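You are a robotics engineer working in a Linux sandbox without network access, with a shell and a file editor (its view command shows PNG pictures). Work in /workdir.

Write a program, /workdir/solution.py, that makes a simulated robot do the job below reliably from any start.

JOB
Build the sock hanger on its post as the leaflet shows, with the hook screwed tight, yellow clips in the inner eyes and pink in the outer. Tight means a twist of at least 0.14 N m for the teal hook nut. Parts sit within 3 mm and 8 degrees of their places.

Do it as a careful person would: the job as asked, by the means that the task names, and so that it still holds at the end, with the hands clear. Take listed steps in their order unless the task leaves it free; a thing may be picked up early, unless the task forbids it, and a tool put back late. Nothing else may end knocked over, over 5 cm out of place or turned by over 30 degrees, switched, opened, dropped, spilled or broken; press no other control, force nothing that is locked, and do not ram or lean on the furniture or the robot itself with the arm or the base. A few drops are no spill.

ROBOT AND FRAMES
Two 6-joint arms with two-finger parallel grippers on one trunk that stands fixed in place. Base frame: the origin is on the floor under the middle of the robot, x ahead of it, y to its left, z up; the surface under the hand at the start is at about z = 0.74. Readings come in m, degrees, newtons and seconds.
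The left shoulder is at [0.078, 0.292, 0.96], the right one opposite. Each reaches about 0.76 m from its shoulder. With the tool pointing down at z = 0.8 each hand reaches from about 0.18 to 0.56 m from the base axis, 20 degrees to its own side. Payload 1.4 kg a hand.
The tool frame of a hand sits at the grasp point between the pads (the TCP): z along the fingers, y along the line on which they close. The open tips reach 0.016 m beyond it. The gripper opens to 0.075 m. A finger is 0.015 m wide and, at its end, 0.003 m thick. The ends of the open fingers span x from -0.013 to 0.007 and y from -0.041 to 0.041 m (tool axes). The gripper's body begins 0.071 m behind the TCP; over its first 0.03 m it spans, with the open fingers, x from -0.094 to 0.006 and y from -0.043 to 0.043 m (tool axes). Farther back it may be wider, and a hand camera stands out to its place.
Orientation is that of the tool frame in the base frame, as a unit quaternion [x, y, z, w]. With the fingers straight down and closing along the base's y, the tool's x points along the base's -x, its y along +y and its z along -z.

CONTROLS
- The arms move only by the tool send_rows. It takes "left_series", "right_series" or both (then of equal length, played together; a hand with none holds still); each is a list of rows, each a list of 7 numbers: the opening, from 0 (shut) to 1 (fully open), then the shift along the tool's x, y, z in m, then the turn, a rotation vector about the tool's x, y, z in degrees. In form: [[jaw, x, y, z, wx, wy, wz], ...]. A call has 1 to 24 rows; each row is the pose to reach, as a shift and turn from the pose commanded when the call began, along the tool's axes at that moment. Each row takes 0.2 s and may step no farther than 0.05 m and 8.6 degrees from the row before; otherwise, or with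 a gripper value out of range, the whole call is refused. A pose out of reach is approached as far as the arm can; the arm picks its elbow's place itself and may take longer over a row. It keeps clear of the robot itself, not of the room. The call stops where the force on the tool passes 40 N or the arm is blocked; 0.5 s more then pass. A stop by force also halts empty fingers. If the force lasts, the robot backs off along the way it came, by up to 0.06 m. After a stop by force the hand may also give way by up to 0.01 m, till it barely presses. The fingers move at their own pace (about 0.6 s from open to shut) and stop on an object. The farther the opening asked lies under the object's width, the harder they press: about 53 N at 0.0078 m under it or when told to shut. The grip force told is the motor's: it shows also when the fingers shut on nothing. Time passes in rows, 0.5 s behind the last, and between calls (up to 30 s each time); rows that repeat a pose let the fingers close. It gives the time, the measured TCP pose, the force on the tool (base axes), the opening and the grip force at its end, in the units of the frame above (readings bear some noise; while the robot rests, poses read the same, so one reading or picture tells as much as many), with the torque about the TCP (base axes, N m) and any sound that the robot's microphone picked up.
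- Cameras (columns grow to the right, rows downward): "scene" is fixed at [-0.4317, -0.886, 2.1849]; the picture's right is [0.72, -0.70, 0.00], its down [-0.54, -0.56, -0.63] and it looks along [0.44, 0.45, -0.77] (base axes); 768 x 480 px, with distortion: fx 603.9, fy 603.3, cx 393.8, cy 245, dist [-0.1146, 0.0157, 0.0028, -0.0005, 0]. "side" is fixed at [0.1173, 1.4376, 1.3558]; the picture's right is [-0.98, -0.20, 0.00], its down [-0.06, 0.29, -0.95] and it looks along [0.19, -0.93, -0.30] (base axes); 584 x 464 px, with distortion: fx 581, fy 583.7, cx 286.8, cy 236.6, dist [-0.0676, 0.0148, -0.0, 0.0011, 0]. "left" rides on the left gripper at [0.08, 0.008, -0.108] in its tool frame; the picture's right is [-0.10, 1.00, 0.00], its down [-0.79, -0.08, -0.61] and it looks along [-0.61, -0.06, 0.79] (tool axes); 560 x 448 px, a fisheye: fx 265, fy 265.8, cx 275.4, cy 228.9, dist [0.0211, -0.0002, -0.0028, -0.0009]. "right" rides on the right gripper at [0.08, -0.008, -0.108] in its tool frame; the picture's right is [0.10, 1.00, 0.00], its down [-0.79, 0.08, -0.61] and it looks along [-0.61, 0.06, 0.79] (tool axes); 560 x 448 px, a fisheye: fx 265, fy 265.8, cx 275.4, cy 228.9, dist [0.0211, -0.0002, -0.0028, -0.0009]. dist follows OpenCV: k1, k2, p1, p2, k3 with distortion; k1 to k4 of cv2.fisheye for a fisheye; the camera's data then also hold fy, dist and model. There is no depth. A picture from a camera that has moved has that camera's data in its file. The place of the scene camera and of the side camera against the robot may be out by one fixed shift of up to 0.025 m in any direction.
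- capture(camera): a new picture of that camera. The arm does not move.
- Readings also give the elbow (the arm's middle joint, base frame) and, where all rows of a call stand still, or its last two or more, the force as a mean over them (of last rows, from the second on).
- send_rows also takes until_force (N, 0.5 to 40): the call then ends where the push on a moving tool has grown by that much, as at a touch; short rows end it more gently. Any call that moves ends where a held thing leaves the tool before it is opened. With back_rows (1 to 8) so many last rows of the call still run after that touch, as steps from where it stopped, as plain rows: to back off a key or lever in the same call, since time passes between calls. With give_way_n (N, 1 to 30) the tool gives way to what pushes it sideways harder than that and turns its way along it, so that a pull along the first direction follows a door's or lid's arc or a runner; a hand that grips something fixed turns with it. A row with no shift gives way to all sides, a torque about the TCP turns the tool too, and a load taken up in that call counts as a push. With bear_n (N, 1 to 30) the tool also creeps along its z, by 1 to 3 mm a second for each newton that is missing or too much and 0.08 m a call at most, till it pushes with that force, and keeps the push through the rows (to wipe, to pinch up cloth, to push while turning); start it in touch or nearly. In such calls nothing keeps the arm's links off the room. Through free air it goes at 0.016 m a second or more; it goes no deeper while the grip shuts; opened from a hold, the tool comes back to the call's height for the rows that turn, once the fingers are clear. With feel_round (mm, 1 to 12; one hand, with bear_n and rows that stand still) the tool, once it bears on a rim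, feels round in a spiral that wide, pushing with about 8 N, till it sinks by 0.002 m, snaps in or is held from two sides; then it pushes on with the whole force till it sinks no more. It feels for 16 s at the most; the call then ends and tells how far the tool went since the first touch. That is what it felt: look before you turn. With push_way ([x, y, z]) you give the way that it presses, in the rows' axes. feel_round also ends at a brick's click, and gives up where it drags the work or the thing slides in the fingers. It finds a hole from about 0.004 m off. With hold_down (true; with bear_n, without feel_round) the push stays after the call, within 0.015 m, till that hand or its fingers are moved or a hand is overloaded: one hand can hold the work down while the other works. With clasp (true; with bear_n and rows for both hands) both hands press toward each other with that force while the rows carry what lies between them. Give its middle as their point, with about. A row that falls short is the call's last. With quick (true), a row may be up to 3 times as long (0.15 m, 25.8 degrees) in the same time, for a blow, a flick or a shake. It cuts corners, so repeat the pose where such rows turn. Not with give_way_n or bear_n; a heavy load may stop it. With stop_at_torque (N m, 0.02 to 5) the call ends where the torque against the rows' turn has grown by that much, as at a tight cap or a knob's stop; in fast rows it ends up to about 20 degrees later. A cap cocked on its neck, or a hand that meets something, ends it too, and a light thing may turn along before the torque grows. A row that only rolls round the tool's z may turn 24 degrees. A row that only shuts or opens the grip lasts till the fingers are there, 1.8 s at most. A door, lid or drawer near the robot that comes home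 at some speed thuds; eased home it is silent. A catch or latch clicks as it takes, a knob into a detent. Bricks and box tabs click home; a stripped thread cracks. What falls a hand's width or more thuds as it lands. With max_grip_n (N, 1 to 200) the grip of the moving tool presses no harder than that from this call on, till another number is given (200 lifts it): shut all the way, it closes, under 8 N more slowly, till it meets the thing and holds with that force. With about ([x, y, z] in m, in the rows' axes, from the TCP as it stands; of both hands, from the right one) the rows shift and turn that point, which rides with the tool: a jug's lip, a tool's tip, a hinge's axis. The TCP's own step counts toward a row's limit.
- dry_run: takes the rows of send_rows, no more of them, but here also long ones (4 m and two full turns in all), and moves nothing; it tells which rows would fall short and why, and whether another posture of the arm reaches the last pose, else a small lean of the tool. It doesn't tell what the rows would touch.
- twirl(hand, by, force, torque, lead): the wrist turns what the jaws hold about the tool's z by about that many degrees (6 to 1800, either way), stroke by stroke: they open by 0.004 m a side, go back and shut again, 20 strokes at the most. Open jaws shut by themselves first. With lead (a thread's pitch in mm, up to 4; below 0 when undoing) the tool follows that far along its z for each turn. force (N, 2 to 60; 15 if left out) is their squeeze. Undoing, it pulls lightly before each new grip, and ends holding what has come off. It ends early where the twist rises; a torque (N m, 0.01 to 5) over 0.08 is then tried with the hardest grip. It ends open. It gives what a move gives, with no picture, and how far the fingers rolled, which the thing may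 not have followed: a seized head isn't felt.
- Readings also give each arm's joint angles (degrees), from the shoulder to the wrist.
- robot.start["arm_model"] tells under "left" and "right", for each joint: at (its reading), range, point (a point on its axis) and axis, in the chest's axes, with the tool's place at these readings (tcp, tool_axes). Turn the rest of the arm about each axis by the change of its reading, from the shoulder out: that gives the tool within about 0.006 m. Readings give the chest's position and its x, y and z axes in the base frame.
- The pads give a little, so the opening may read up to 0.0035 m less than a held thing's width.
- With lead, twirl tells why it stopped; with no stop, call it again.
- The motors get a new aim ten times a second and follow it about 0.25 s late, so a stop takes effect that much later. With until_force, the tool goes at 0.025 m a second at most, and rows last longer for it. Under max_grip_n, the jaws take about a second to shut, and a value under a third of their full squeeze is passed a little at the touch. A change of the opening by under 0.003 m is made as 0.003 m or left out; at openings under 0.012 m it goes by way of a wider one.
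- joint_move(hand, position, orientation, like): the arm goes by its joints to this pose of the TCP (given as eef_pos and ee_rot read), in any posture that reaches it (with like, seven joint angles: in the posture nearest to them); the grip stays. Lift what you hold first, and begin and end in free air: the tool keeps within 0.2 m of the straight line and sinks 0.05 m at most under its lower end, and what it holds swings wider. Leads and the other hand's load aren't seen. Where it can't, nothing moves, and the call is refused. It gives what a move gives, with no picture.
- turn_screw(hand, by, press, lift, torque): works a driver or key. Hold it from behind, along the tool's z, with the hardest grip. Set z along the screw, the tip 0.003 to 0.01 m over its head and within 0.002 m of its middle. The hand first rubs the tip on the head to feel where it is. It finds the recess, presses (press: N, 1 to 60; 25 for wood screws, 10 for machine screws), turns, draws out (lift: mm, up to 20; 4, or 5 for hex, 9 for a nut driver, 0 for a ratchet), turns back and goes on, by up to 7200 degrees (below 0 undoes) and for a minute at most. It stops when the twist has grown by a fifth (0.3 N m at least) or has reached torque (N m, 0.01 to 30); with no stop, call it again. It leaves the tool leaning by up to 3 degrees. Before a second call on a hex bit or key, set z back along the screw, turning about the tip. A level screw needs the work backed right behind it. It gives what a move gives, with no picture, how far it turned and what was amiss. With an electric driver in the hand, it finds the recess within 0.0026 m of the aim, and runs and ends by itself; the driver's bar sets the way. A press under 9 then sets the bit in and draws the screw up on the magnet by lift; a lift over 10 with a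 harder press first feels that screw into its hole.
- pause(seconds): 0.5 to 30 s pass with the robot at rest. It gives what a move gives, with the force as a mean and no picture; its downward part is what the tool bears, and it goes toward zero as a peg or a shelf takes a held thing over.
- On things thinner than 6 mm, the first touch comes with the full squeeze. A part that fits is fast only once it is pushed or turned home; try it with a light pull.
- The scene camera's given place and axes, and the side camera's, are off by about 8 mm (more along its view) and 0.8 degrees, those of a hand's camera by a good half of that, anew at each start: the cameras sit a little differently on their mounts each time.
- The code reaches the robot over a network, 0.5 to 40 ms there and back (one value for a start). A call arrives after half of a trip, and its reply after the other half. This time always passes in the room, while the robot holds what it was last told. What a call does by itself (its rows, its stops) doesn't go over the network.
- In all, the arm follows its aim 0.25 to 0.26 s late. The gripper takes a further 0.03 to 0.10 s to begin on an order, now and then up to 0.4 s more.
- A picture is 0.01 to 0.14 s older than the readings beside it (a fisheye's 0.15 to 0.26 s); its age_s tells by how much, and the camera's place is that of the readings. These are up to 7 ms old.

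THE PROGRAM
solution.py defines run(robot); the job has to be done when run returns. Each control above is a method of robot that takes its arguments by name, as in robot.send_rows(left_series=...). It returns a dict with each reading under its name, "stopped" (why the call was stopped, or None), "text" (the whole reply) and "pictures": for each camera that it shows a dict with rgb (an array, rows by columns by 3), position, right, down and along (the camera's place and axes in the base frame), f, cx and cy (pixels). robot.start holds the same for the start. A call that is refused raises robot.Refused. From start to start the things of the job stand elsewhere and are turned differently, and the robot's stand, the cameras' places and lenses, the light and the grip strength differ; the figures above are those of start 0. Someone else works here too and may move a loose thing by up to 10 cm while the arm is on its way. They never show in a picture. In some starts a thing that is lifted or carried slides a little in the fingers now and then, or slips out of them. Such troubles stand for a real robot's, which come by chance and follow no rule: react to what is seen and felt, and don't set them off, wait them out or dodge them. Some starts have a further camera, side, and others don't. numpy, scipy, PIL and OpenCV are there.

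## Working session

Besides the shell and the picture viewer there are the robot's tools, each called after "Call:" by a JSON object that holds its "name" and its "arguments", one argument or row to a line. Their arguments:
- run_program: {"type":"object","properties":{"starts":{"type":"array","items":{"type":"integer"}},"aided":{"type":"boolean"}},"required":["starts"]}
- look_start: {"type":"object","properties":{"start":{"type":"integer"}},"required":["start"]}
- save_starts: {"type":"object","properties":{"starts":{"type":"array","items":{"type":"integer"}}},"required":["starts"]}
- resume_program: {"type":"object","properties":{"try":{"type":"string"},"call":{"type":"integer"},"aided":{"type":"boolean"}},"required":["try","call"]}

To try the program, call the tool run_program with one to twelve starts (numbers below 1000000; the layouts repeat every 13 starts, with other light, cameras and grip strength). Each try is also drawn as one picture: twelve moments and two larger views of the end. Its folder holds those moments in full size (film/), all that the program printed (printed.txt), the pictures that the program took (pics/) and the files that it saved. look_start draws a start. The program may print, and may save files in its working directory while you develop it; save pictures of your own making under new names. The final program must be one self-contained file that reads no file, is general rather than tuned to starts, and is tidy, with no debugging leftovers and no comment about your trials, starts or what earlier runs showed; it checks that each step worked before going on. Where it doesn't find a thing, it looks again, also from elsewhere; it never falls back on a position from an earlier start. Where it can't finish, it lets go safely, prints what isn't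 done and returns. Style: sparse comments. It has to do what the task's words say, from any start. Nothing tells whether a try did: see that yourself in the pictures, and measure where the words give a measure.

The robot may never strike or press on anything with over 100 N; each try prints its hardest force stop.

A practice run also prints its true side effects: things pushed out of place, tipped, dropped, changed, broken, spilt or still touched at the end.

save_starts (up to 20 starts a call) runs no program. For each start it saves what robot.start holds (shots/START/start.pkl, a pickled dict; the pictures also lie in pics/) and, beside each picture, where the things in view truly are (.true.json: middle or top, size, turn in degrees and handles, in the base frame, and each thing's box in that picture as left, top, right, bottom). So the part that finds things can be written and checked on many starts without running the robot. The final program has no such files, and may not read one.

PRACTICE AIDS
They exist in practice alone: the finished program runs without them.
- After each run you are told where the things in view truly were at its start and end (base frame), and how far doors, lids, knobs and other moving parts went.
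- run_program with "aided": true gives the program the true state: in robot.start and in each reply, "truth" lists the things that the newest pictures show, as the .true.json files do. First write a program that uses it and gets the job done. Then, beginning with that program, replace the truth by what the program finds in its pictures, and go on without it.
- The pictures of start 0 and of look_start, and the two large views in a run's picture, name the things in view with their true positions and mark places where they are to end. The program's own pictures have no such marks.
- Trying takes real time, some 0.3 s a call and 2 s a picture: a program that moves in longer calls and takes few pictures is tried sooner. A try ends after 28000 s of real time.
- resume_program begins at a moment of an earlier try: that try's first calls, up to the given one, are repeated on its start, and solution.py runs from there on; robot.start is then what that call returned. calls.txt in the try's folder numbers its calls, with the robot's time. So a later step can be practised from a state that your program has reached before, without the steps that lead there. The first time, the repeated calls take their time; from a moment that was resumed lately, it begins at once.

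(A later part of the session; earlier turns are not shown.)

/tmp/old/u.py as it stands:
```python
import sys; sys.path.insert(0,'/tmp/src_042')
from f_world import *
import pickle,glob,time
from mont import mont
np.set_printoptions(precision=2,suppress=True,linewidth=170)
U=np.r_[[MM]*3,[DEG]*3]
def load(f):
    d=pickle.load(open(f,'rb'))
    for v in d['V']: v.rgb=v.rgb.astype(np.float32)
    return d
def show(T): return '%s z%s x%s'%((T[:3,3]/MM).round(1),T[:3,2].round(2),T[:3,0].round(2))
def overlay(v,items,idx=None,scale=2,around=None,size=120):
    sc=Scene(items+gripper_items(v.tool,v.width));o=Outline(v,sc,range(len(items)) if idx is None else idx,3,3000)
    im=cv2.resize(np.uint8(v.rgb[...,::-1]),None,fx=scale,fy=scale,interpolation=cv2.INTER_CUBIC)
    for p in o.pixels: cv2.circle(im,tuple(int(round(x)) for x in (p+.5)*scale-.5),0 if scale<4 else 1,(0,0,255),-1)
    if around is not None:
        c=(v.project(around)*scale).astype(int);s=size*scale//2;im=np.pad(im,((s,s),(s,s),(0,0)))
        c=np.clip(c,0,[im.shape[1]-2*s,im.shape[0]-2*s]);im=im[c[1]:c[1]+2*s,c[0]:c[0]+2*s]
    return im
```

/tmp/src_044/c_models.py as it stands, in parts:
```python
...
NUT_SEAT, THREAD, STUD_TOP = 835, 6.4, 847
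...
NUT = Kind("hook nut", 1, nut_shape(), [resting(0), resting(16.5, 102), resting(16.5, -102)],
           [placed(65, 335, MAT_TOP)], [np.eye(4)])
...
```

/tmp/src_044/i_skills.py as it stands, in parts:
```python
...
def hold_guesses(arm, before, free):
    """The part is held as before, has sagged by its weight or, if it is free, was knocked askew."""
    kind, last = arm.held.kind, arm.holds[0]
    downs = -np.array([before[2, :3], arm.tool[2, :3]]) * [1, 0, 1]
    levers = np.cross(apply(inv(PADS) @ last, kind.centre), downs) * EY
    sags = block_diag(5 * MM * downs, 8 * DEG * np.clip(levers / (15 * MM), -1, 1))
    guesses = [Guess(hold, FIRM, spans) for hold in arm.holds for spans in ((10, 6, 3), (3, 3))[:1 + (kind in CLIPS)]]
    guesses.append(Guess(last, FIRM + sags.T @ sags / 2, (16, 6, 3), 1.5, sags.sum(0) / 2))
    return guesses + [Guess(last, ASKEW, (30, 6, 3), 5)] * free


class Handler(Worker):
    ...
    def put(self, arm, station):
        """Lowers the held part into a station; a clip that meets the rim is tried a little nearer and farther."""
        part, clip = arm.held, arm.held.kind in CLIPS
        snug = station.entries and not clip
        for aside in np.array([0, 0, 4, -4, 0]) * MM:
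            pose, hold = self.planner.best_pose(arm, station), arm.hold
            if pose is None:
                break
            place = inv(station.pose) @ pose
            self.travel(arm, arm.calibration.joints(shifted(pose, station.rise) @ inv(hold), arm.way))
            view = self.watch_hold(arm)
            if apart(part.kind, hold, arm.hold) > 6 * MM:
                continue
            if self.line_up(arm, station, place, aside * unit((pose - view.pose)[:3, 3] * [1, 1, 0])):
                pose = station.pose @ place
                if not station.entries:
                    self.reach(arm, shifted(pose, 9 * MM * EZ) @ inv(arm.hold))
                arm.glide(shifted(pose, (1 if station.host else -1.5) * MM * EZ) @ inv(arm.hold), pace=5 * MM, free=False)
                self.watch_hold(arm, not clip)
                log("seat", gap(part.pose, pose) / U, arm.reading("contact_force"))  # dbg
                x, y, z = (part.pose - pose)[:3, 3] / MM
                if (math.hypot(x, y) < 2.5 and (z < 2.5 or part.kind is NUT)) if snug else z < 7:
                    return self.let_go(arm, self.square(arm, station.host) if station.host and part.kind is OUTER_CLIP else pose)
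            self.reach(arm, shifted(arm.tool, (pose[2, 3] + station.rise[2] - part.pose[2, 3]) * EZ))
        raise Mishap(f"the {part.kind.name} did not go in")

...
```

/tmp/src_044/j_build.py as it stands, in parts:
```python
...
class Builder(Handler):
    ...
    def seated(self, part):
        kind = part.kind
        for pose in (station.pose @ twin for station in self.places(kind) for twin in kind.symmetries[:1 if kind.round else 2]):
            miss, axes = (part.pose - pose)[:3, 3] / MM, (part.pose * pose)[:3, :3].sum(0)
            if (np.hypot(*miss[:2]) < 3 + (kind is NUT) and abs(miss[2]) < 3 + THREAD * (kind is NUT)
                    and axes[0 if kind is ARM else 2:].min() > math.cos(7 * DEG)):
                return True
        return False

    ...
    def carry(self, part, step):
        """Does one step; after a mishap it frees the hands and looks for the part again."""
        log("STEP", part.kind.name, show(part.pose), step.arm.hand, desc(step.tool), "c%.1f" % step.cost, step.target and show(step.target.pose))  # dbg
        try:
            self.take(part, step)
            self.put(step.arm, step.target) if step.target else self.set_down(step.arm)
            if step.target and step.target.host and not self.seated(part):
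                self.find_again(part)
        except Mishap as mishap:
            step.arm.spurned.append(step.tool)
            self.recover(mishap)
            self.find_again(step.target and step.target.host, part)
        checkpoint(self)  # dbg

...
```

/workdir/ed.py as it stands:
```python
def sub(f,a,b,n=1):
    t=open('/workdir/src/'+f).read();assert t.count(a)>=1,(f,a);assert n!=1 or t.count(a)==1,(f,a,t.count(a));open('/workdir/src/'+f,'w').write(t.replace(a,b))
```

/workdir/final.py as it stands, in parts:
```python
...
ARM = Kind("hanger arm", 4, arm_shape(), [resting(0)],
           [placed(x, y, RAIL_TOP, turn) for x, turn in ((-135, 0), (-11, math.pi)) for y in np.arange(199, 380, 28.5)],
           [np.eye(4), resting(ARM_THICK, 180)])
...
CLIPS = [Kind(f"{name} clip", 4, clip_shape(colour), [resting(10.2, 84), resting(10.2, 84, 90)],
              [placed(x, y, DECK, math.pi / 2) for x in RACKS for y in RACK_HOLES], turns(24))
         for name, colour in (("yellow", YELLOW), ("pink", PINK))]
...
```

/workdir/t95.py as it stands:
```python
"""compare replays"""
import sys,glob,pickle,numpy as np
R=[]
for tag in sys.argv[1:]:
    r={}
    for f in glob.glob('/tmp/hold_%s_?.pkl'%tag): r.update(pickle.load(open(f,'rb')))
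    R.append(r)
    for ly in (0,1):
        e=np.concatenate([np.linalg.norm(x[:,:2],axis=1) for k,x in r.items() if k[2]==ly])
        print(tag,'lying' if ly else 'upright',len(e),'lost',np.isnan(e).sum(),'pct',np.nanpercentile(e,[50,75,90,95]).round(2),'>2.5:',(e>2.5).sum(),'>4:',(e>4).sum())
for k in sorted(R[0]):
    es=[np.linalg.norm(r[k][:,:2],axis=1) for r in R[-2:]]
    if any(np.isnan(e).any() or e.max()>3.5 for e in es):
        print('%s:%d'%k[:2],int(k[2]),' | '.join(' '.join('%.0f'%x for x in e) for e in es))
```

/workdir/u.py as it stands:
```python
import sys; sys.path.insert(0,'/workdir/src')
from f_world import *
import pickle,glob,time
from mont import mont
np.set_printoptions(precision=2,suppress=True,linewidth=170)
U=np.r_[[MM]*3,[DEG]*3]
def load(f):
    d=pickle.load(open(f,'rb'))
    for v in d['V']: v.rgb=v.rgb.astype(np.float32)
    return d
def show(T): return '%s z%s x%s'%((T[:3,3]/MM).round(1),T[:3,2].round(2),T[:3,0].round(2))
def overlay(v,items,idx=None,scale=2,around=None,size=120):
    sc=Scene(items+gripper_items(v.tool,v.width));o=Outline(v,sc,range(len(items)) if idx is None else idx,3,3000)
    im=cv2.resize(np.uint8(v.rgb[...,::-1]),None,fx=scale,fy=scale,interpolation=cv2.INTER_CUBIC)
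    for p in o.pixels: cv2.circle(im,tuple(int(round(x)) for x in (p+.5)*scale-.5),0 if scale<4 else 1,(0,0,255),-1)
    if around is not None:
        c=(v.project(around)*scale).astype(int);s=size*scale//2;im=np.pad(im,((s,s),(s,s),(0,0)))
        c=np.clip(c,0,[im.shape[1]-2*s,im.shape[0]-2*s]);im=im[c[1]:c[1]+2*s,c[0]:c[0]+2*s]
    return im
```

View /workdir/v/a.png

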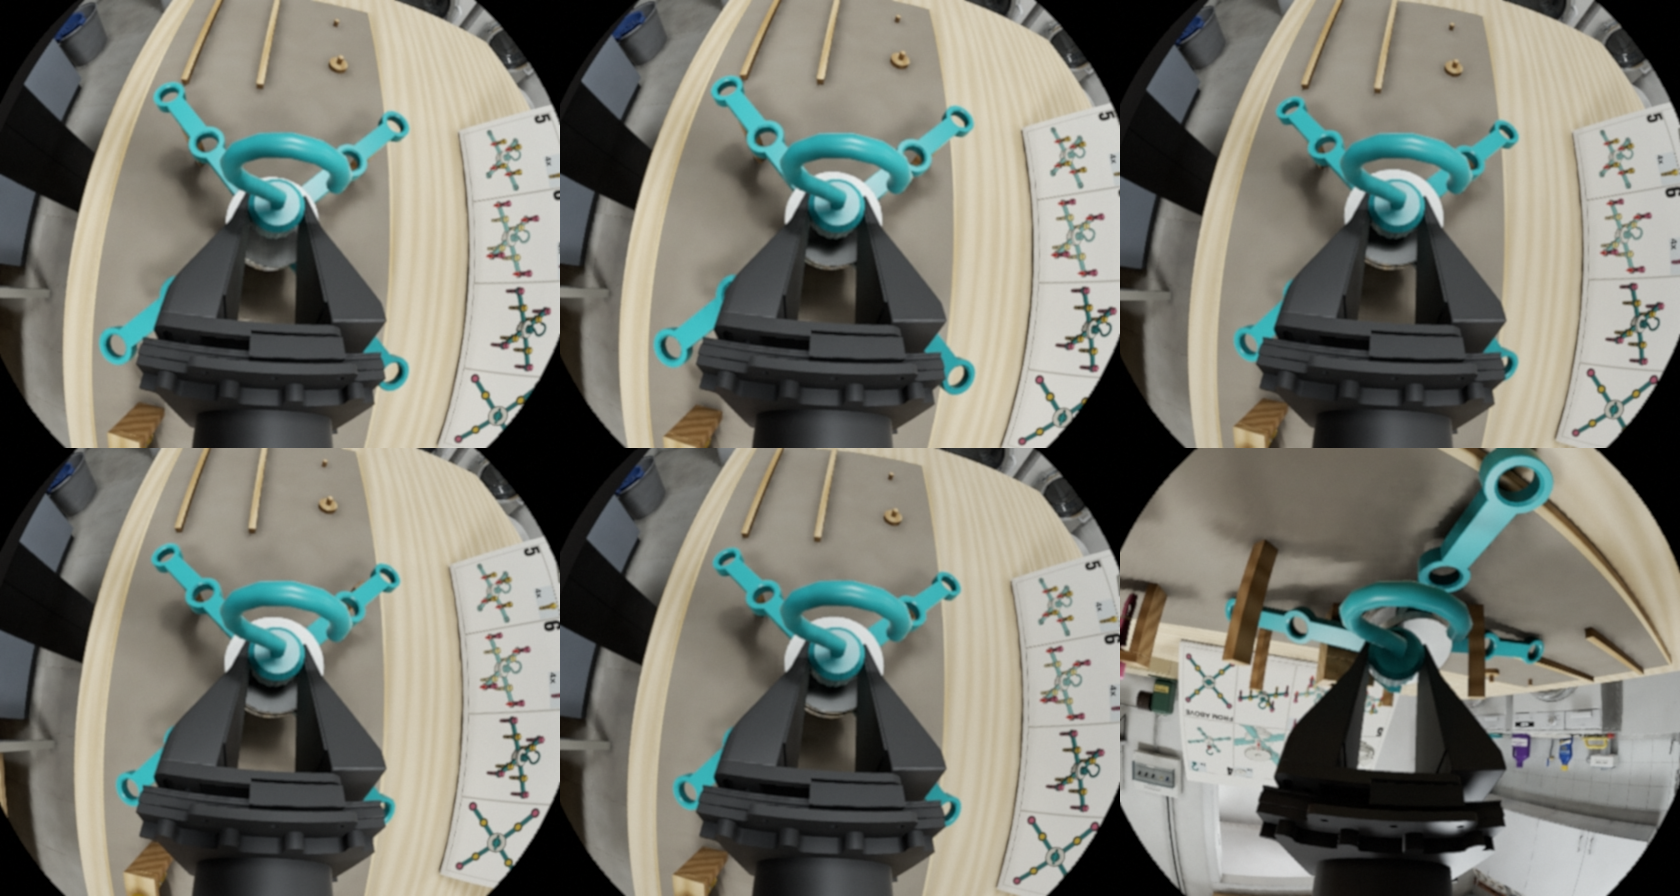

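```bash
cd /workdir; grep -n "def fit" -A22 src/f_world.py | head -70; grep -n "THREAD\|ENTRIES\|^PLACES" src/c_models.py; cat two.sh; cat t94.py 2>/dev/null | head -70
```

```text
206:    def fit(self, kind, views, prior, cover, without=None, **options):
207-        """Fits a part's pose to its outline."""
208-        def trace(pose, span):
209-            return [Outline(view, self.scene(view, [(kind.shape, pose)], without), [0], span, 300) for view in views]
210-
211-        return align(trace, prior, cover, **options)
212-
213:    def fit_turn(self, parts, view):
214-        """Turns some parts together about the post to where a picture shows them."""
215-        hub, poses = placed(0, 0, DECK), [part.pose for part in parts]
216-
217-        def move(motion):
218-            for part, pose in zip(parts, poses):
219-                part.pose = motion @ pose
220-
221-        def trace(pose, span):
222-            move(pose @ inv(hub))
223-            return [Outline(view, self.scene(view), [len(FIXED) + self.parts.index(part) for part in parts], span)]
224-
225-        fit = align(trace, hub, spread(0.7, (0.4, 0.4, 2)), spans=(14, 6, 3))
226-        log("fit_turn %.2f" % fit.share, fit.count, gap(fit.pose, hub) / U)  # dbg
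227-        move(spin(EZ, heading(fit.pose) * (fit.share > 0.5)))
228-
229-    def absence(self, kind, views, pose, without):
230-        """The share of a part's visible surface at which the pictures clearly show something else."""
231-        wrong, total = 0, 10
232-        for view in views:
233-            pixels = view.project(apply(pose, np.concatenate([kind.core, (kind.core + kind.core[::-1]) / 2, kind.skin])))
234-            pixels = pixels[view.inside(pixels)]
235-            _, colour, owner = self.scene(view, [(kind.shape, pose)], without).cast(view.pose[:3, 3], view.rays(pixels))
11:NUT_SEAT, THREAD, STUD_TOP = 835, 6.4, 847
133:PLACES = {ARM: ARM_PLACES, DISC: placed(0, 0, DECK + ARM_THICK)[None], NUT: placed(0, 0, NUT_SEAT + THREAD)[None],
135:ENTRIES = {ARM: (9,), DISC: (20,), NUT: (STUD_TOP + 1 - NUT_SEAT - THREAD,), **dict.fromkeys(CLIPS, (60, 46, 10))}
#!/bin/bash
export OMP_NUM_THREADS=1
timeout 560 python3 t94.py $1 0 2 & timeout 560 python3 t94.py $1 1 2; wait
"""t94.py TAG part n [filter]: replay watch_hold on stored carries"""
from u import *
import j_build,i_skills,f_world
from j_build import *
verbose=len(sys.argv)>4
i_skills.log=(lambda *a: print('     ',*a)) if verbose else (lambda *a: None);i_skills.truth=lambda p:None
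C=pickle.load(open('/tmp/carries.pkl','rb'))
C=[k for i,k in enumerate(C) if k['lying'] or i%3==0 or max(np.linalg.norm(l['old'][:2]) for l in k['looks'])>3.5]
if verbose: C=[k for k in C if '%s:%d'%(k['run'][5:],k['looks'][0]['c']) in sys.argv[4:]]
class A:
    gripping=True
res={};t0=time.time()
for k in C[int(sys.argv[2])::int(sys.argv[3])]:
    h=Handler.__new__(Handler);h.world=World();arm=A();kind=next(x for x in KINDS if x.name==k['name']);part=None;errs=[]
    for l in k['looks']:
        v=pickle.load(open(l['file'],'rb'));v.rgb=v.rgb.astype(np.float32)
        parts=[Part(next(x for x in KINDS if x.name==n),p,spread(1,1)) for n,p in v.parts]
        held=min((p for p in parts if p.kind is kind),key=lambda p:np.linalg.norm(p.pose[:3,3]-v.tool[:3,3]))
        if part is None:
            part=held;arm.held=part;arm.hold=inv(v.tool)@part.pose;arm.holds=[arm.hold]
            prev=sorted(glob.glob(k['run']+'/views/*.pkl'));arm.view=pickle.load(open(prev[prev.index(l['file'])-1],'rb'))
        h.world.parts=[p for p in parts if p is not held]+[part]
        def look(a,v=v):
            a.view=v;a.tool=v.tool;a.held.pose=a.tool@a.hold;return v
        h.look=look
        try: h.watch_hold(arm,l['free'])
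        except Mishap: errs.append(np.full(3,np.nan));break
        sh=kind.shape;errs.append(apply(part.pose,(sh.low+sh.high)/2)/MM-l['truth'])
        if verbose: print(l['c'],l['free'],'err',errs[-1].round(1),'old',l['old'],'tilt',l['tilt'])
    res[k['run'][5:],k['looks'][0]['c'],k['lying']]=np.array(errs)
if not verbose: pickle.dump(res,open('/tmp/hold_%s_%s.pkl'%(sys.argv[1],sys.argv[2]),'wb'))
print('done',len(res),'%.0fs'%(time.time()-t0))
```

```bash
cd /workdir; python3 - <<'EOF'
from ed import sub
sub('i_skills.py','for spans in ((10, 6, 3), (3, 3))[:1 + (kind in CLIPS)]]','for spans in ((10, 6, 3), (3, 3))]')
EOF
python3 t97.py; sed -E 's/^ *[0-9]+ +//; s/ +/ /g' /tmp/rp/log.txt | grep -E "^(---|confirm|nut)" | cut -c1-130 | sed -E 's/x\[[^]]*\] tool.*hold/hold/'; ls -la /tmp/carries.pkl; ls t9*.py; grep -l carries.pkl *.py
```

```text
--- 154
confirm hook nut 0.87 81 abs 0.00 [-0.5 0.1 -0.4 -0.2 -0.3 -0.1]
--- 155
confirm hook nut 0.87 76 abs 0.00 [-0.1 -0.1 -0.1 0.2 0.1 0. ]
--- 156
confirm hook nut 0.91 81 abs 0.00 [-0.5 0.7 0.9 1.1 -1.4 -0.1]
confirm hook nut 0.91 80 abs 0.00 [-0.5 0.7 0.9 1.2 -1.4 -0. ]
nut [-111.8 -27.3 795.6] z[-0.47 0.87 -0.15] hold [-0.1 -0. -1.3 -1.1
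--- 157
confirm hook nut 0.89 65 abs 0.00 [-0.1 -0.8 1.4 0.5 0.5 -2. ]
confirm hook nut 0.89 64 abs 0.00 [-0. -0.9 1.6 0.5 0.5 -2. ]
confirm hook nut 0.40 21 abs 0.04 [ 0.4 2.6 -7.6 6.8 1.6 -1.1]
nut [ -1.9 0.1 870.3] z[0.01 0. 1. ] hold [ 0.5 -0.1 -1.5 -1.1 0.6 1.7] 
--- 158
confirm hook nut 0.73 47 abs 0.00 [-0. 2.1 2.1 3.1 0.8 -2. ]
confirm hook nut 0.82 56 abs 0.00 [ 0.1 -1.2 1.5 0.3 0.3 -1.9]
confirm hook nut 0.62 40 abs 0.00 [ 0.1 2.3 7.6 5.3 -0.4 0. ]
nut [ -1.8 0.1 847.5] z[0. 0. 1.] hold [ 0.4 0. -1.9 -1.3 0.3 1.4] q [ -2.6
--- 159
confirm hook nut 0.85 60 abs 0.00 [ 0. -1.2 1.5 0.2 0.2 -1.9]
confirm hook nut 0.83 59 abs 0.00 [ 0. -1.2 1.5 0.2 0.3 -1.9]
confirm hook nut 0.61 39 abs 0.00 [ 0.1 2.5 8.1 5.6 0.1 -1.6]
nut [ -1. -5. 848.6] z[-0. 0.05 1. ] hold [ 0.3 -0. -1.9 -1.2 0.2 1.5] q [ -
--- 160
confirm hook nut 0.79 56 abs 0.00 [ 0.1 -1.1 1.3 0.3 0.4 -1.9]
confirm hook nut 0.80 55 abs 0.00 [ 0.1 -1. 1.5 0.5 0.4 -1.8]
confirm hook nut 0.79 57 abs 0.00 [-0.1 -0.7 6.8 2.8 0.5 -1.8]
nut [ 0.5 0.7 849.6] z[ 0. -0. 1.] hold [ 0.5 0. -1.7 -1.2 0.5 1.5] q [ -2.6
--- 161
confirm hook nut 0.69 43 abs 0.00 [ 0.1 2.2 1.7 3.1 0.7 -2.1]
confirm hook nut 0.81 60 abs 0.00 [-0. -1. 1.7 0.6 0.4 -1.7]
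confirm hook nut 0.70 43 abs 0.00 [ 0. 2.4 7.4 5.3 0.6 -1.8]
nut [ 0.3 0.2 842.1] z[ 0. -0. 1.] hold [ 0.6 -0.1 -1.9 -1.1 0.6 1.4] q [ -2
--- 162
confirm hook nut 0.80 61 abs 0.00 [-0.1 -1.1 1.6 0.5 0.3 -1.7]
confirm hook nut 0.80 59 abs 0.00 [ 0. -1.1 1.7 0.5 0.2 -1.7]
confirm hook nut 0.70 42 abs 0.00 [-0. 2.5 8.4 5.9 -0. -1.1]
nut [ -0.5 -6. 862. ] z[-0. 0.07 1. ] hold [ 0.4 -0.1 -1.9 -1.1 0.5 1.4] 
--- 163
confirm hook nut 0.62 38 abs 0.00 [ 0.1 2.2 1.1 2.9 -0.2 -0. ]
confirm hook nut 0.81 60 abs 0.00 [-0. -1.1 1.5 0.5 0.4 -1.7]
confirm hook nut 0.62 40 abs 0.00 [ 0. 2.2 6.9 5.3 -0.3 0. ]
nut [ 1.2 -0.3 858.7] z[ 0. -0.01 1. ] hold [ 0.4 -0.1 -1.8 -1. 0.5 1.4]
--- 164
confirm hook nut 0.77 59 abs 0.00 [ 0.1 -1.1 1.5 0.4 0.1 -1.8]
confirm hook nut 0.75 58 abs 0.00 [ 0.1 -1.1 1.6 0.4 0.2 -1.7]
confirm hook nut 0.63 40 abs 0.00 [ 0.1 2.4 9.4 6.1 -0.3 -0.4]
confirm hook nut 0.77 58 abs 0.00 [ 0.1 -1.3 2.2 0.5 -0.1 -1.5]
nut [ 2. -7.9 861.8] z[0. 0.07 1. ] hold [ 0.3 0.1 -1.8 -1.2 0.4 1.3] q [ 
--- 165
confirm hook nut 0.62 40 abs 0.00 [ 0.2 2.1 2. 3.1 0.3 -1.6]
confirm hook nut 0.76 55 abs 0.00 [-0.1 -1. 1.4 0.5 0.3 -1.8]
confirm hook nut 0.63 41 abs 0.00 [ 0.2 2.3 7.7 5.7 0.2 -1.4]
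nut [ 2.2 -3.1 859.4] z[0.01 0.03 1. ] hold [ 0.4 -0. -1.7 -1.1 0.5 1.
--- 166
confirm hook nut 0.79 55 abs 0.00 [ 0.1 -1.1 1.6 0.5 0.1 -1.8]
confirm hook nut 0.81 56 abs 0.00 [ 0.1 -1.1 1.6 0.4 0.2 -1.8]
confirm hook nut 0.66 41 abs 0.00 [-0. 2.2 8.2 5.7 0.5 -1.5]
nut [ -0.9 -3.3 862.5] z[0. 0.02 1. ] hold [ 0.4 0.1 -1.9 -1.3 0.5 1.3] q
--- 167
confirm hook nut 0.62 38 abs 0.00 [ 0.1 2.1 2.3 3.2 0.5 -1.8]
confirm hook nut 0.81 54 abs 0.00 [ 0.1 -1.1 1.5 0.4 0.3 -1.9]
confirm hook nut 0.63 39 abs 0.00 [ 0.1 2.2 8.3 5.6 0.5 -1.3]
nut [ -0.3 -3.4 858.8] z[0.01 0.02 1. ] hold [ 0.4 0. -1.8 -1.2 0.4 1
--- 168
confirm hook nut 0.78 58 abs 0.00 [ 0.1 -1.2 1.7 0.3 0.1 -1.8]
confirm hook nut 0.78 57 abs 0.00 [ 0. -1.2 1.8 0.3 0.1 -1.7]
confirm hook nut 0.62 38 abs 0.00 [ 0.1 2.6 7.8 5.7 0.4 -1.5]
nut [ 1. -4.9 861. ] z[0. 0.07 1. ] hold [ 0.4 0. -2. -1.2 0.3 1.3] q [ -2
--- 169
confirm hook nut 0.79 57 abs 0.00 [ 0.1 -1.2 1.4 0.3 0.3 -1.8]
confirm hook nut 0.79 57 abs 0.00 [ 0.1 -1.2 1.4 0.3 0.3 -1.8]
confirm hook nut 0.63 39 abs 0.00 [ 0.1 2. 8.1 5.6 0.4 -1.4]
nut [ 1.2 -1.5 859.1] z[-0. -0.01 1. ] hold [ 0.3 0.1 -1.8 -1.2 0.3 1.4] 
--- 170
confirm hook nut 0.79 70 abs 0.00 [-1.3 -0.9 1.1 1.5 1.3 -0.5]
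confirm hook nut 0.78 68 abs 0.00 [-1.3 -0.8 1.1 1.7 1.4 -0.5]
confirm hook nut 0.79 70 abs 0.00 [-4.1 -2. 2.9 -0.3 5.9 -0.4]
confirm hook nut 0.78 69 abs 0.00 [-1.6 -1.1 1.2 1.9 1.5 -0.6]
nut [-78.6 8.1 803.7] z[-0.93 -0.36 -0.02] hold [ 0.4 -0.3 -1.8 -1.1 0.6
-rw-r--r-- 1 agent agent 308743 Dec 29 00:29 /tmp/carries.pkl
t9.py
t90.py
t91.py
t92.py
t93.py
t94.py
t95.py
t96.py
t97.py
t93.py
t94.py
```

```bash
cd /workdir; cat t93.py; python3 - <<'EOF'
from ed import sub
sub('i_skills.py','''                if (math.hypot(x, y) < 2.5 and (z < 2.5 or part.kind is NUT)) if snug else z < 7:
''','''                # The thread catches at once: lifting the nut again would pull the hub off its post.
                caught = part.kind is NUT and math.hypot(x, y) < STUD_REACH
                if caught or (math.hypot(x, y) < 2.5 and z < 2.5 if snug else z < 7):
''')
sub('c_models.py','NUT_SEAT, THREAD, STUD_TOP = 835, 6.4, 847','NUT_SEAT, THREAD, STUD_TOP, STUD_REACH = 835, 6.4, 847, 9')
sub('j_build.py','np.hypot(*miss[:2]) < 3 + (kind is NUT) and','np.hypot(*miss[:2]) < (STUD_REACH if kind is NUT else 3) and')
sub('j_build.py','if step.target and step.target.host and not self.seated(part):','if step.target and (step.target.host or part.kind is NUT) and not self.seated(part):')
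EOF
```

```text
"""collect carries of clips: views, truth, free flag"""
from u import *
from vc import views
import re,os
out=[]
for R in sorted(glob.glob('runs/0[234]*')):
    if R<'runs/026' or not os.path.exists(R+'/log.txt') or not os.path.exists(R+'/views'): continue
    lines=[l.split(None,3) for l in open(R+'/log.txt') if re.match(r' *\d+ c\d+ t\d+ ',l)]
    V=views(R)
    if len(V)!=len(glob.glob(R+'/views/*.pkl')): print('skip',R);continue
    carry=None;step=None
    for _,c,t,text in lines:
        c=int(c[1:])
        if text.startswith('STEP'): step=text;carry=None
        elif text.startswith('grip') and step and 'clip' in step:
            z=[float(x) for x in re.search(r' z\[([^]]*)\]',step).group(1).split()]
            carry=dict(run=R,name=' '.join(step.split()[1:3]),lying=abs(z[2])<.6,looks=[]);out.append(carry)
        elif carry is not None:
            if text.startswith('look') and not (carry['looks'] and carry['looks'][-1]['c']==c): carry['looks'].append(dict(c=c,file=V[c],free=True,truth=None))
            elif text.startswith('TRUTH') and carry['looks'] and carry['looks'][-1]['truth'] is None:
                a=re.findall(r'\[([^]]*)\]',text);k=carry['looks'][-1]
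                k['truth']=np.array(a[0].split(),float);k['old']=np.array(a[1].split(),float);k['tilt']=float(re.search(r'tilt (\S+)',text).group(1).replace('None','0'))
            elif re.match('line (46|10)|seat',text): carry['looks'][-1]['free']=False
            if re.match('seat|MISHAP|CHECKP',text): carry=None
good=[]
for k in out:
    looks=[]
    for l in k['looks']:
        v=pickle.load(open(l['file'],'rb'))
        if v.width>25*MM or l['truth'] is None: break
        looks.append(l)
    k['looks']=looks
    if len(looks)>1: good.append(k)
pickle.dump(good,open('/tmp/carries.pkl','wb'))
for ly in (0,1): print(ly,sum(k['lying']==ly for k in good),sum(len(k['looks']) for k in good if k['lying']==ly))
for k in good:
    e=[np.linalg.norm(l['old'][:2]) for l in k['looks']]
    if max(e)>3.5: print(k['run'][5:],k['name'][:4],int(k['lying']),k['looks'][0]['c'],' '.join('%.0f'%x for x in e))
```

```bash
cd /workdir; sed -e "s/and 'clip' in step:/and 'clip' not in step:/; s#R<'runs/026'#R<'runs/033'#; s#runs/0\[234\]#runs/0[34]#; s#v.width>25\*MM#v.width>carry_w[k['name']]#; s#/tmp/carries.pkl#/tmp/carries2.pkl#; s/^out=\[\]/out=[];carry_w={'hanger arm':.017,'clamp disc':.06,'hook nut':.030}/; s/re.match('line (46|10)|seat',text): carry\['looks'\]\[-1\]\['free'\]=False/False: pass/" t93.py > t93b.py; python3 t93b.py
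sed -e "s#/tmp/carries.pkl#/tmp/carries2.pkl#; s/^C=\[k for i,k in.*//" t94.py > t94b.py
export OMP_NUM_THREADS=1
(timeout 500 python3 t94b.py nb 0 1) & (mkdir -p /tmp/old && cp u.py /tmp/old/ && sed "s#^from u import \*#import sys;sys.path.insert(0,'/tmp/src_044');import j_build\nfrom u import *#" t94b.py > t94c.py && timeout 500 python3 t94c.py ob 0 1); wait; python3 t95.py ob nb
```

```text
0 69 332
1 14 60
done 83 26s
done 83 32s
ob upright 332 lost 0 pct [0.99 1.47 2.05 2.3 ] >2.5: 9 >4: 0
ob lying 60 lost 0 pct [0.78 1.07 1.35 1.59] >2.5: 0 >4: 0
nb upright 332 lost 0 pct [0.99 1.46 2.07 2.33] >2.5: 10 >4: 0
nb lying 60 lost 0 pct [0.78 1.08 1.35 1.62] >2.5: 0 >4: 0
```

```bash
cd /workdir; python3 - <<'EOF'
from ed import sub
sub('i_skills.py','''                # The thread catches at once: lifting the nut again would pull the hub off its post.
                caught = part.kind is NUT and math.hypot(x, y) < STUD_REACH
                if caught or (math.hypot(x, y) < 2.5 and z < 2.5 if snug else z < 7):
''','''                # The thread catches at once, so lifting a nut that is over the stud would pull the hub off its post.
                centred = math.hypot(x, y) < (2.5 if part.kind is ARM else STUD_REACH)
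                if (centred and (z < 2.5 or part.kind is NUT)) if snug else z < 7:
''')
EOF
python3 build.py; diff /tmp/final_044.py final.py; OMP_NUM_THREADS=1 timeout 570 python3 mock.py 7 /workdir/final.py | grep -v "MOCK hit" | tail -8
```

```text
358c358
< NUT_SEAT, THREAD, STUD_TOP = 835, 6.4, 847
---
> NUT_SEAT, THREAD, STUD_TOP, STUD_REACH = 835, 6.4, 847, 9
1887c1887
<     guesses = [Guess(hold, FIRM, spans) for hold in arm.holds for spans in ((10, 6, 3), (3, 3))[:1 + (kind in CLIPS)]]
---
>     guesses = [Guess(hold, FIRM, spans) for hold in arm.holds for spans in ((10, 6, 3), (3, 3))]
2018c2018,2020
<                 if (math.hypot(x, y) < 2.5 and (z < 2.5 or part.kind is NUT)) if snug else z < 7:
---
>                 # The thread catches at once, so lifting a nut that is over the stud would pull the hub off its post.
>                 centred = math.hypot(x, y) < (2.5 if part.kind is ARM else STUD_REACH)
>                 if (centred and (z < 2.5 or part.kind is NUT)) if snug else z < 7:
2132c2134
<             if (np.hypot(*miss[:2]) < 3 + (kind is NUT) and abs(miss[2]) < 3 + THREAD * (kind is NUT)
---
>             if (np.hypot(*miss[:2]) < (STUD_REACH if kind is NUT else 3) and abs(miss[2]) < 3 + THREAD * (kind is NUT)
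2145c2147
<             if step.target and step.target.host and not self.seated(part):
---
>             if step.target and (step.target.host or part.kind is NUT) and not self.seated(part):
The sock hanger is built.
mock: sim 733 s, 539 calls, real 251 s
```

```bash
cd /workdir; cp final.py solution.py; cp final.py /tmp/final_046.py; rm -rf /tmp/src_046; cp -r src /tmp/src_046; grep -c "dbg\|log(" solution.py
```

```text
1
```

Call:
{"name": "run_program", "arguments": {
  "starts": [3019,3003,3004,3007]
}}

```text
start 3019: the program ran to its end; ended at 1708 s after 1099 calls; force stops 0; side effects: none; picture: runs/046_start3019/film.png
truly, at the start (base frame, m): teal hanger arm middle [0.45, 0.21, 0.764], turned 0.0 degrees; yellow sock clip middle [0.451, -0.363, 0.757], turned 149.0 degrees; pink sock clip middle [0.43, -0.419, 0.794], turned -90.0 degrees; teal hanger arm middle [0.45, 0.153, 0.764], turned 0.0 degrees; yellow sock clip middle [0.43, -0.473, 0.794], turned -90.0 degrees; pink sock clip middle [0.455, -0.523, 0.757], turned 167.0 degrees; teal hanger arm middle [0.45, 0.096, 0.764], turned 0.0 degrees; yellow sock clip middle [0.54, -0.419, 0.794], turned -90.0 degrees; pink sock clip middle [0.564, -0.342, 0.757], turned -15.0 degrees; teal hanger arm middle [0.45, 0.039, 0.764], turned 0.0 degrees; yellow sock clip middle [0.54, -0.527, 0.794], turned -90.0 degrees; pink sock clip middle [0.54, -0.473, 0.794], turned -90.0 degrees; white clamp disc middle [0.59, 0.075, 0.761], turned -90.0 degrees; teal hook nut middle [0.628, 0.169, 0.759], turned -55.0 degrees; hanger hub middle [0.525, -0.16, 0.82], turned -90.0 degrees; brown work board middle [0.505, -0.16, 0.778], turned -90.0 degrees
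truly, at the end (base frame, m): teal hanger arm middle [0.468, -0.216, 0.822], turned -136.0 degrees; yellow sock clip middle [0.472, -0.212, 0.804], turned 1.0 degrees; pink sock clip middle [0.431, -0.065, 0.804], turned 167.0 degrees; teal hanger arm middle [0.469, -0.103, 0.822], turned 135.0 degrees; yellow sock clip middle [0.473, -0.107, 0.804], turned 170.0 degrees; pink sock clip middle [0.428, -0.254, 0.804], turned -1.0 degrees; teal hanger arm middle [0.582, -0.104, 0.822], turned 45.0 degrees; yellow sock clip middle [0.577, -0.215, 0.804], turned -3.0 degrees; pink sock clip middle [0.621, -0.066, 0.804], turned 29.0 degrees; teal hanger arm middle [0.58, -0.218, 0.822], turned -46.0 degrees; yellow sock clip middle [0.579, -0.108, 0.804], turned -69.0 degrees; pink sock clip middle [0.619, -0.258, 0.804], turned 13.0 degrees; white clamp disc middle [0.525, -0.16, 0.831], turned -128.0 degrees; teal hook nut middle [0.525, -0.16, 0.875], turned -33.0 degrees
Trying again: the hand was held up.
Trying again: the pink clip did not go in.
Trying again: the hanger arm was not caught.
Trying again: the hand was stopped: None.
The sock hanger is built.

start 3003: the program ran to its end; ended at 968 s after 643 calls; force stops 0; side effects: none; picture: runs/046_start3003/film.png
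truly, at the start (base frame, m): teal hanger arm middle [0.35, 0.21, 0.764], turned 0.0 degrees; yellow sock clip middle [0.33, -0.365, 0.794], turned -90.0 degrees; pink sock clip middle [0.33, -0.419, 0.794], turned -90.0 degrees; teal hanger arm middle [0.35, 0.153, 0.764], turned 0.0 degrees; yellow sock clip middle [0.33, -0.473, 0.794], turned -90.0 degrees; pink sock clip middle [0.33, -0.527, 0.794], turned -90.0 degrees; teal hanger arm middle [0.35, 0.096, 0.764], turned 0.0 degrees; yellow sock clip middle [0.44, -0.419, 0.794], turned -90.0 degrees; pink sock clip middle [0.44, -0.365, 0.794], turned -90.0 degrees; teal hanger arm middle [0.35, 0.039, 0.764], turned 0.0 degrees; yellow sock clip middle [0.44, -0.527, 0.794], turned -90.0 degrees; pink sock clip middle [0.44, -0.473, 0.794], turned -90.0 degrees; white clamp disc middle [0.49, 0.075, 0.761], turned -90.0 degrees; teal hook nut middle [0.466, 0.224, 0.759], turned 94.0 degrees; hanger hub middle [0.425, -0.16, 0.82], turned -90.0 degrees; brown work board middle [0.405, -0.16, 0.778], turned -90.0 degrees
truly, at the end (base frame, m): teal hanger arm middle [0.368, -0.216, 0.822], turned -135.0 degrees; yellow sock clip middle [0.372, -0.212, 0.804], turned -66.0 degrees; pink sock clip middle [0.329, -0.254, 0.804], turned 111.0 degrees; teal hanger arm middle [0.482, -0.103, 0.822], turned 45.0 degrees; yellow sock clip middle [0.373, -0.106, 0.804], turned 29.0 degrees; pink sock clip middle [0.331, -0.063, 0.804], turned 87.0 degrees; teal hanger arm middle [0.481, -0.216, 0.822], turned -45.0 degrees; yellow sock clip middle [0.479, -0.107, 0.804], turned -85.0 degrees; pink sock clip middle [0.521, -0.064, 0.804], turned -51.0 degrees; teal hanger arm middle [0.369, -0.103, 0.822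], turned 134.0 degrees; yellow sock clip middle [0.478, -0.213, 0.804], turned -54.0 degrees; pink sock clip middle [0.521, -0.255, 0.804], turned -89.0 degrees; white clamp disc middle [0.425, -0.159, 0.831], turned -176.0 degrees; teal hook nut middle [0.425, -0.16, 0.875], turned 139.0 degrees; yellow duster middle [0.42, -0.907, 0.979], its own corners [[0.413, -0.807, 0.892], [0.406, -1.001, 0.898], [0.437, -0.996, 0.898], [0.421, -0.807, 0.905]], 8% lying open; hanger hub middle [0.425, -0.16, 0.82], turned -90.0 degrees
The sock hanger is built.

start 3004: the program ran to its end; ended at 1496 s after 940 calls; force stops 0; side effects: none; picture: runs/046_start3004/film.png
truly, at the start (base frame, m): teal hanger arm middle [0.45, 0.11, 0.764], turned 0.0 degrees; yellow sock clip middle [0.414, -0.428, 0.794], turned 141.0 degrees; pink sock clip middle [0.43, -0.519, 0.794], turned -90.0 degrees; teal hanger arm middle [0.45, 0.053, 0.764], turned 0.0 degrees; yellow sock clip middle [0.43, -0.573, 0.794], turned -90.0 degrees; pink sock clip middle [0.43, -0.627, 0.794], turned -90.0 degrees; teal hanger arm middle [0.45, -0.004, 0.764], turned 0.0 degrees; yellow sock clip middle [0.54, -0.519, 0.794], turned -90.0 degrees; pink sock clip middle [0.54, -0.465, 0.794], turned -90.0 degrees; teal hanger arm middle [0.45, -0.061, 0.764], turned 0.0 degrees; yellow sock clip middle [0.566, -0.63, 0.757], turned -117.0 degrees; pink sock clip middle [0.54, -0.573, 0.794], turned -90.0 degrees; white clamp disc middle [0.59, -0.025, 0.761], turned -90.0 degrees; teal hook nut middle [0.388, 0.184, 0.753], turned -152.0 degrees; hanger hub middle [0.525, -0.26, 0.82], turned -90.0 degrees; brown work board middle [0.505, -0.26, 0.778], turned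 -90.0 degrees
truly, at the end (base frame, m): teal hanger arm middle [0.45, -0.321, 0.822], turned -137.0 degrees; yellow sock clip middle [0.459, -0.212, 0.804], turned -19.0 degrees; pink sock clip middle [0.418, -0.168, 0.804], turned 137.0 degrees; teal hanger arm middle [0.568, -0.213, 0.822], turned 43.0 degrees; yellow sock clip middle [0.454, -0.318, 0.804], turned -46.0 degrees; pink sock clip middle [0.41, -0.358, 0.804], turned 150.0 degrees; teal hanger arm middle [0.455, -0.208, 0.822], turned 133.0 degrees; yellow sock clip middle [0.56, -0.322, 0.804], turned -101.0 degrees; pink sock clip middle [0.608, -0.175, 0.804], turned -114.0 degrees; teal hanger arm middle [0.563, -0.325, 0.822], turned -47.0 degrees; yellow sock clip middle [0.565, -0.216, 0.804], turned 54.0 degrees; pink sock clip middle [0.601, -0.366, 0.804], turned -58.0 degrees; white clamp disc middle [0.509, -0.267, 0.831], turned -137.0 degrees; teal hook nut middle [0.509, -0.267, 0.875], turned 172.0 degrees; hanger hub middle [0.509, -0.267, 0.82], turned -92.0 degrees; brown work board middle [0.49, -0.266, 0.778], turned -92.0 degrees
truly, parts that move: teal gift box lid flap turns from 90 (shut) to 0 (open) degrees: 0 at the start, 0 to 0 on the way, 0 at the end
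Trying again: the hand was held up.
Trying again: the hook nut is not where it was.
The sock hanger is built.

start 3007: the program ran to its end; ended at 1450 s after 919 calls; force stops 0; side effects: none; picture: runs/046_start3007/film.png
truly, at the start (base frame, m): teal hanger arm middle [0.35, 0.21, 0.764], turned 0.0 degrees; yellow sock clip middle [0.33, -0.365, 0.794], turned -90.0 degrees; pink sock clip middle [0.359, -0.417, 0.757], turned 88.0 degrees; teal hanger arm middle [0.35, 0.153, 0.764], turned 0.0 degrees; yellow sock clip middle [0.33, -0.473, 0.794], turned -90.0 degrees; pink sock clip middle [0.33, -0.527, 0.794], turned -90.0 degrees; teal hanger arm middle [0.35, 0.096, 0.764], turned 0.0 degrees; yellow sock clip middle [0.457, -0.423, 0.792], turned -101.0 degrees; pink sock clip middle [0.47, -0.357, 0.757], turned -59.0 degrees; teal hanger arm middle [0.35, 0.039, 0.764], turned 0.0 degrees; yellow sock clip middle [0.44, -0.527, 0.794], turned -90.0 degrees; pink sock clip middle [0.476, -0.473, 0.757], turned 162.0 degrees; white clamp disc middle [0.49, 0.075, 0.761], turned -90.0 degrees; teal hook nut middle [0.567, 0.117, 0.755], turned 102.0 degrees; hanger hub middle [0.425, -0.16, 0.82], turned -90.0 degrees; brown work board middle [0.405, -0.16, 0.778], turned -90.0 degrees
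truly, at the end (base frame, m): teal hanger arm middle [0.368, -0.217, 0.822], turned -134.0 degrees; yellow sock clip middle [0.373, -0.107, 0.804], turned -27.0 degrees; pink sock clip middle [0.52, -0.065, 0.804], turned 113.0 degrees; teal hanger arm middle [0.481, -0.216, 0.822], turned -45.0 degrees; yellow sock clip middle [0.478, -0.213, 0.804], turned -95.0 degrees; pink sock clip middle [0.52, -0.256, 0.804], turned -121.0 degrees; teal hanger arm middle [0.369, -0.103, 0.822], turned 135.0 degrees; yellow sock clip middle [0.372, -0.213, 0.804], turned -152.0 degrees; pink sock clip middle [0.33, -0.256, 0.804], turned 27.0 degrees; teal hanger arm middle [0.482, -0.104, 0.822], turned 45.0 degrees; yellow sock clip middle [0.479, -0.108, 0.804], turned -29.0 degrees; pink sock clip middle [0.33, -0.064, 0.804], turned -142.0 degrees; white clamp disc middle [0.424, -0.16, 0.831], turned -91.0 degrees; teal hook nut middle [0.425, -0.16, 0.875], turned 154.0 degrees; yellow duster middle [0.42, -0.907, 0.979], its own corners [[0.413, -0.806, 0.892], [0.407, -1.0, 0.898], [0.438, -0.996, 0.898], [0.422, -0.807, 0.905]], 8% lying open
The sock hanger is built.
```

```bash
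cd /workdir; cat > chk.py <<'EOF'
"""chk.py: errors of end positions; input lines: name hubx huby boardturn | arms | yellow | pink (x,y pairs in mm)"""
import sys,numpy as np
for l in sys.stdin:
    head,*groups=l.split('|');name,hx,hy,turn=head.split();out=[];angs=[]
    for g,r in zip(groups,(56.6,52.8,95.2)):
        p=np.array(g.split(),float).reshape(-1,2)-[float(hx),float(hy)]
        z=(p[:,0]+1j*p[:,1])*np.exp(-1j*np.radians(float(turn)))
        ideal=r*(np.sign(z.real)+1j*np.sign(z.imag))
        out.append(np.round(abs(z-ideal),1));angs.append(np.round(np.degrees(np.angle(z/ideal)),1))
    print(name,*out,'angles',angs[2],'mean %.2f'%angs[2].mean())
EOF
python3 chk.py <<'EOF'
3019 525 -160 0 | 468 -216 469 -103 582 -104 580 -218 | 472 -212 473 -107 577 -215 579 -108 | 431 -65 428 -254 621 -66 619 -258
3003 425 -160 0 | 368 -216 482 -103 481 -216 369 -103 | 372 -212 373 -106 479 -107 478 -213 | 329 -254 331 -63 521 -64 521 -255
3004 509 -267 -2 | 450 -321 568 -213 455 -208 563 -325 | 459 -212 454 -318 560 -322 565 -216 | 418 -168 410 -358 608 -175 601 -366
3007 425 -160 0 | 368 -217 481 -216 369 -103 482 -104 | 373 -107 478 -213 372 -213 479 -108 | 520 -65 520 -256 330 -256 330 -64
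EOF
tail -30 runs/046_start3019/calls.txt | tr '\n' ';'; grep -n "log(" solution.py
```

```text
3019 [0.7 0.7 0.7 2.1] [0.8 0.8 2.3 1.4] [1.2 2.2 1.4 3. ] angles [-0.3 -0.9 -0.6 -1.2] mean -0.75
3003 [0.7 0.6 0.8 0.7] [0.8 1.4 1.2 0.3] [1.4 2.2 1.1 0.8] angles [-0.6 -0.9  0.   0.3] mean -0.30
3004 [0.7 0.7 0.7 0.8] [1.  0.4 0.4 1.4] [1.  1.  0.6 0.6] angles [-0.4 -0.4 -0.1 -0.1] mean -0.25
3007 [0.6 0.8 0.7 0.7] [0.8 0.3 0.3 1.4] [0.3 0.8 0.8 0.8] angles [ 0.  -0.3  0.3 -0.3] mean -0.07
1070 1656.6 s send_rows;1071 1658.0 s send_rows;1072 1659.3 s send_rows;1073 1660.7 s send_rows;1074 1662.1 s send_rows;1075 1663.4 s send_rows;1076 1664.8 s send_rows;1077 1666.1 s send_rows;1078 1667.5 s send_rows;1079 1668.8 s send_rows;1080 1670.2 s send_rows;1081 1671.1 s send_rows;1082 1672.7 s send_rows;1083 1672.7 s capture;1084 1674.6 s send_rows;1085 1677.0 s send_rows;1086 1678.5 s send_rows;1087 1679.5 s send_rows;1088 1679.5 s capture;1089 1684.5 s send_rows;1090 1685.9 s send_rows;1091 1685.9 s capture;1092 1688.1 s send_rows;1093 1693.5 s send_rows;1094 1693.5 s capture;1095 1699.1 s send_rows;1096 1700.5 s send_rows;1097 1700.5 s capture;1098 1703.1 s send_rows;1099 1708.5 s send_rows;495:    return (rgb - light) / (light + 25) + 0.05 * np.log(light + 25)
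```

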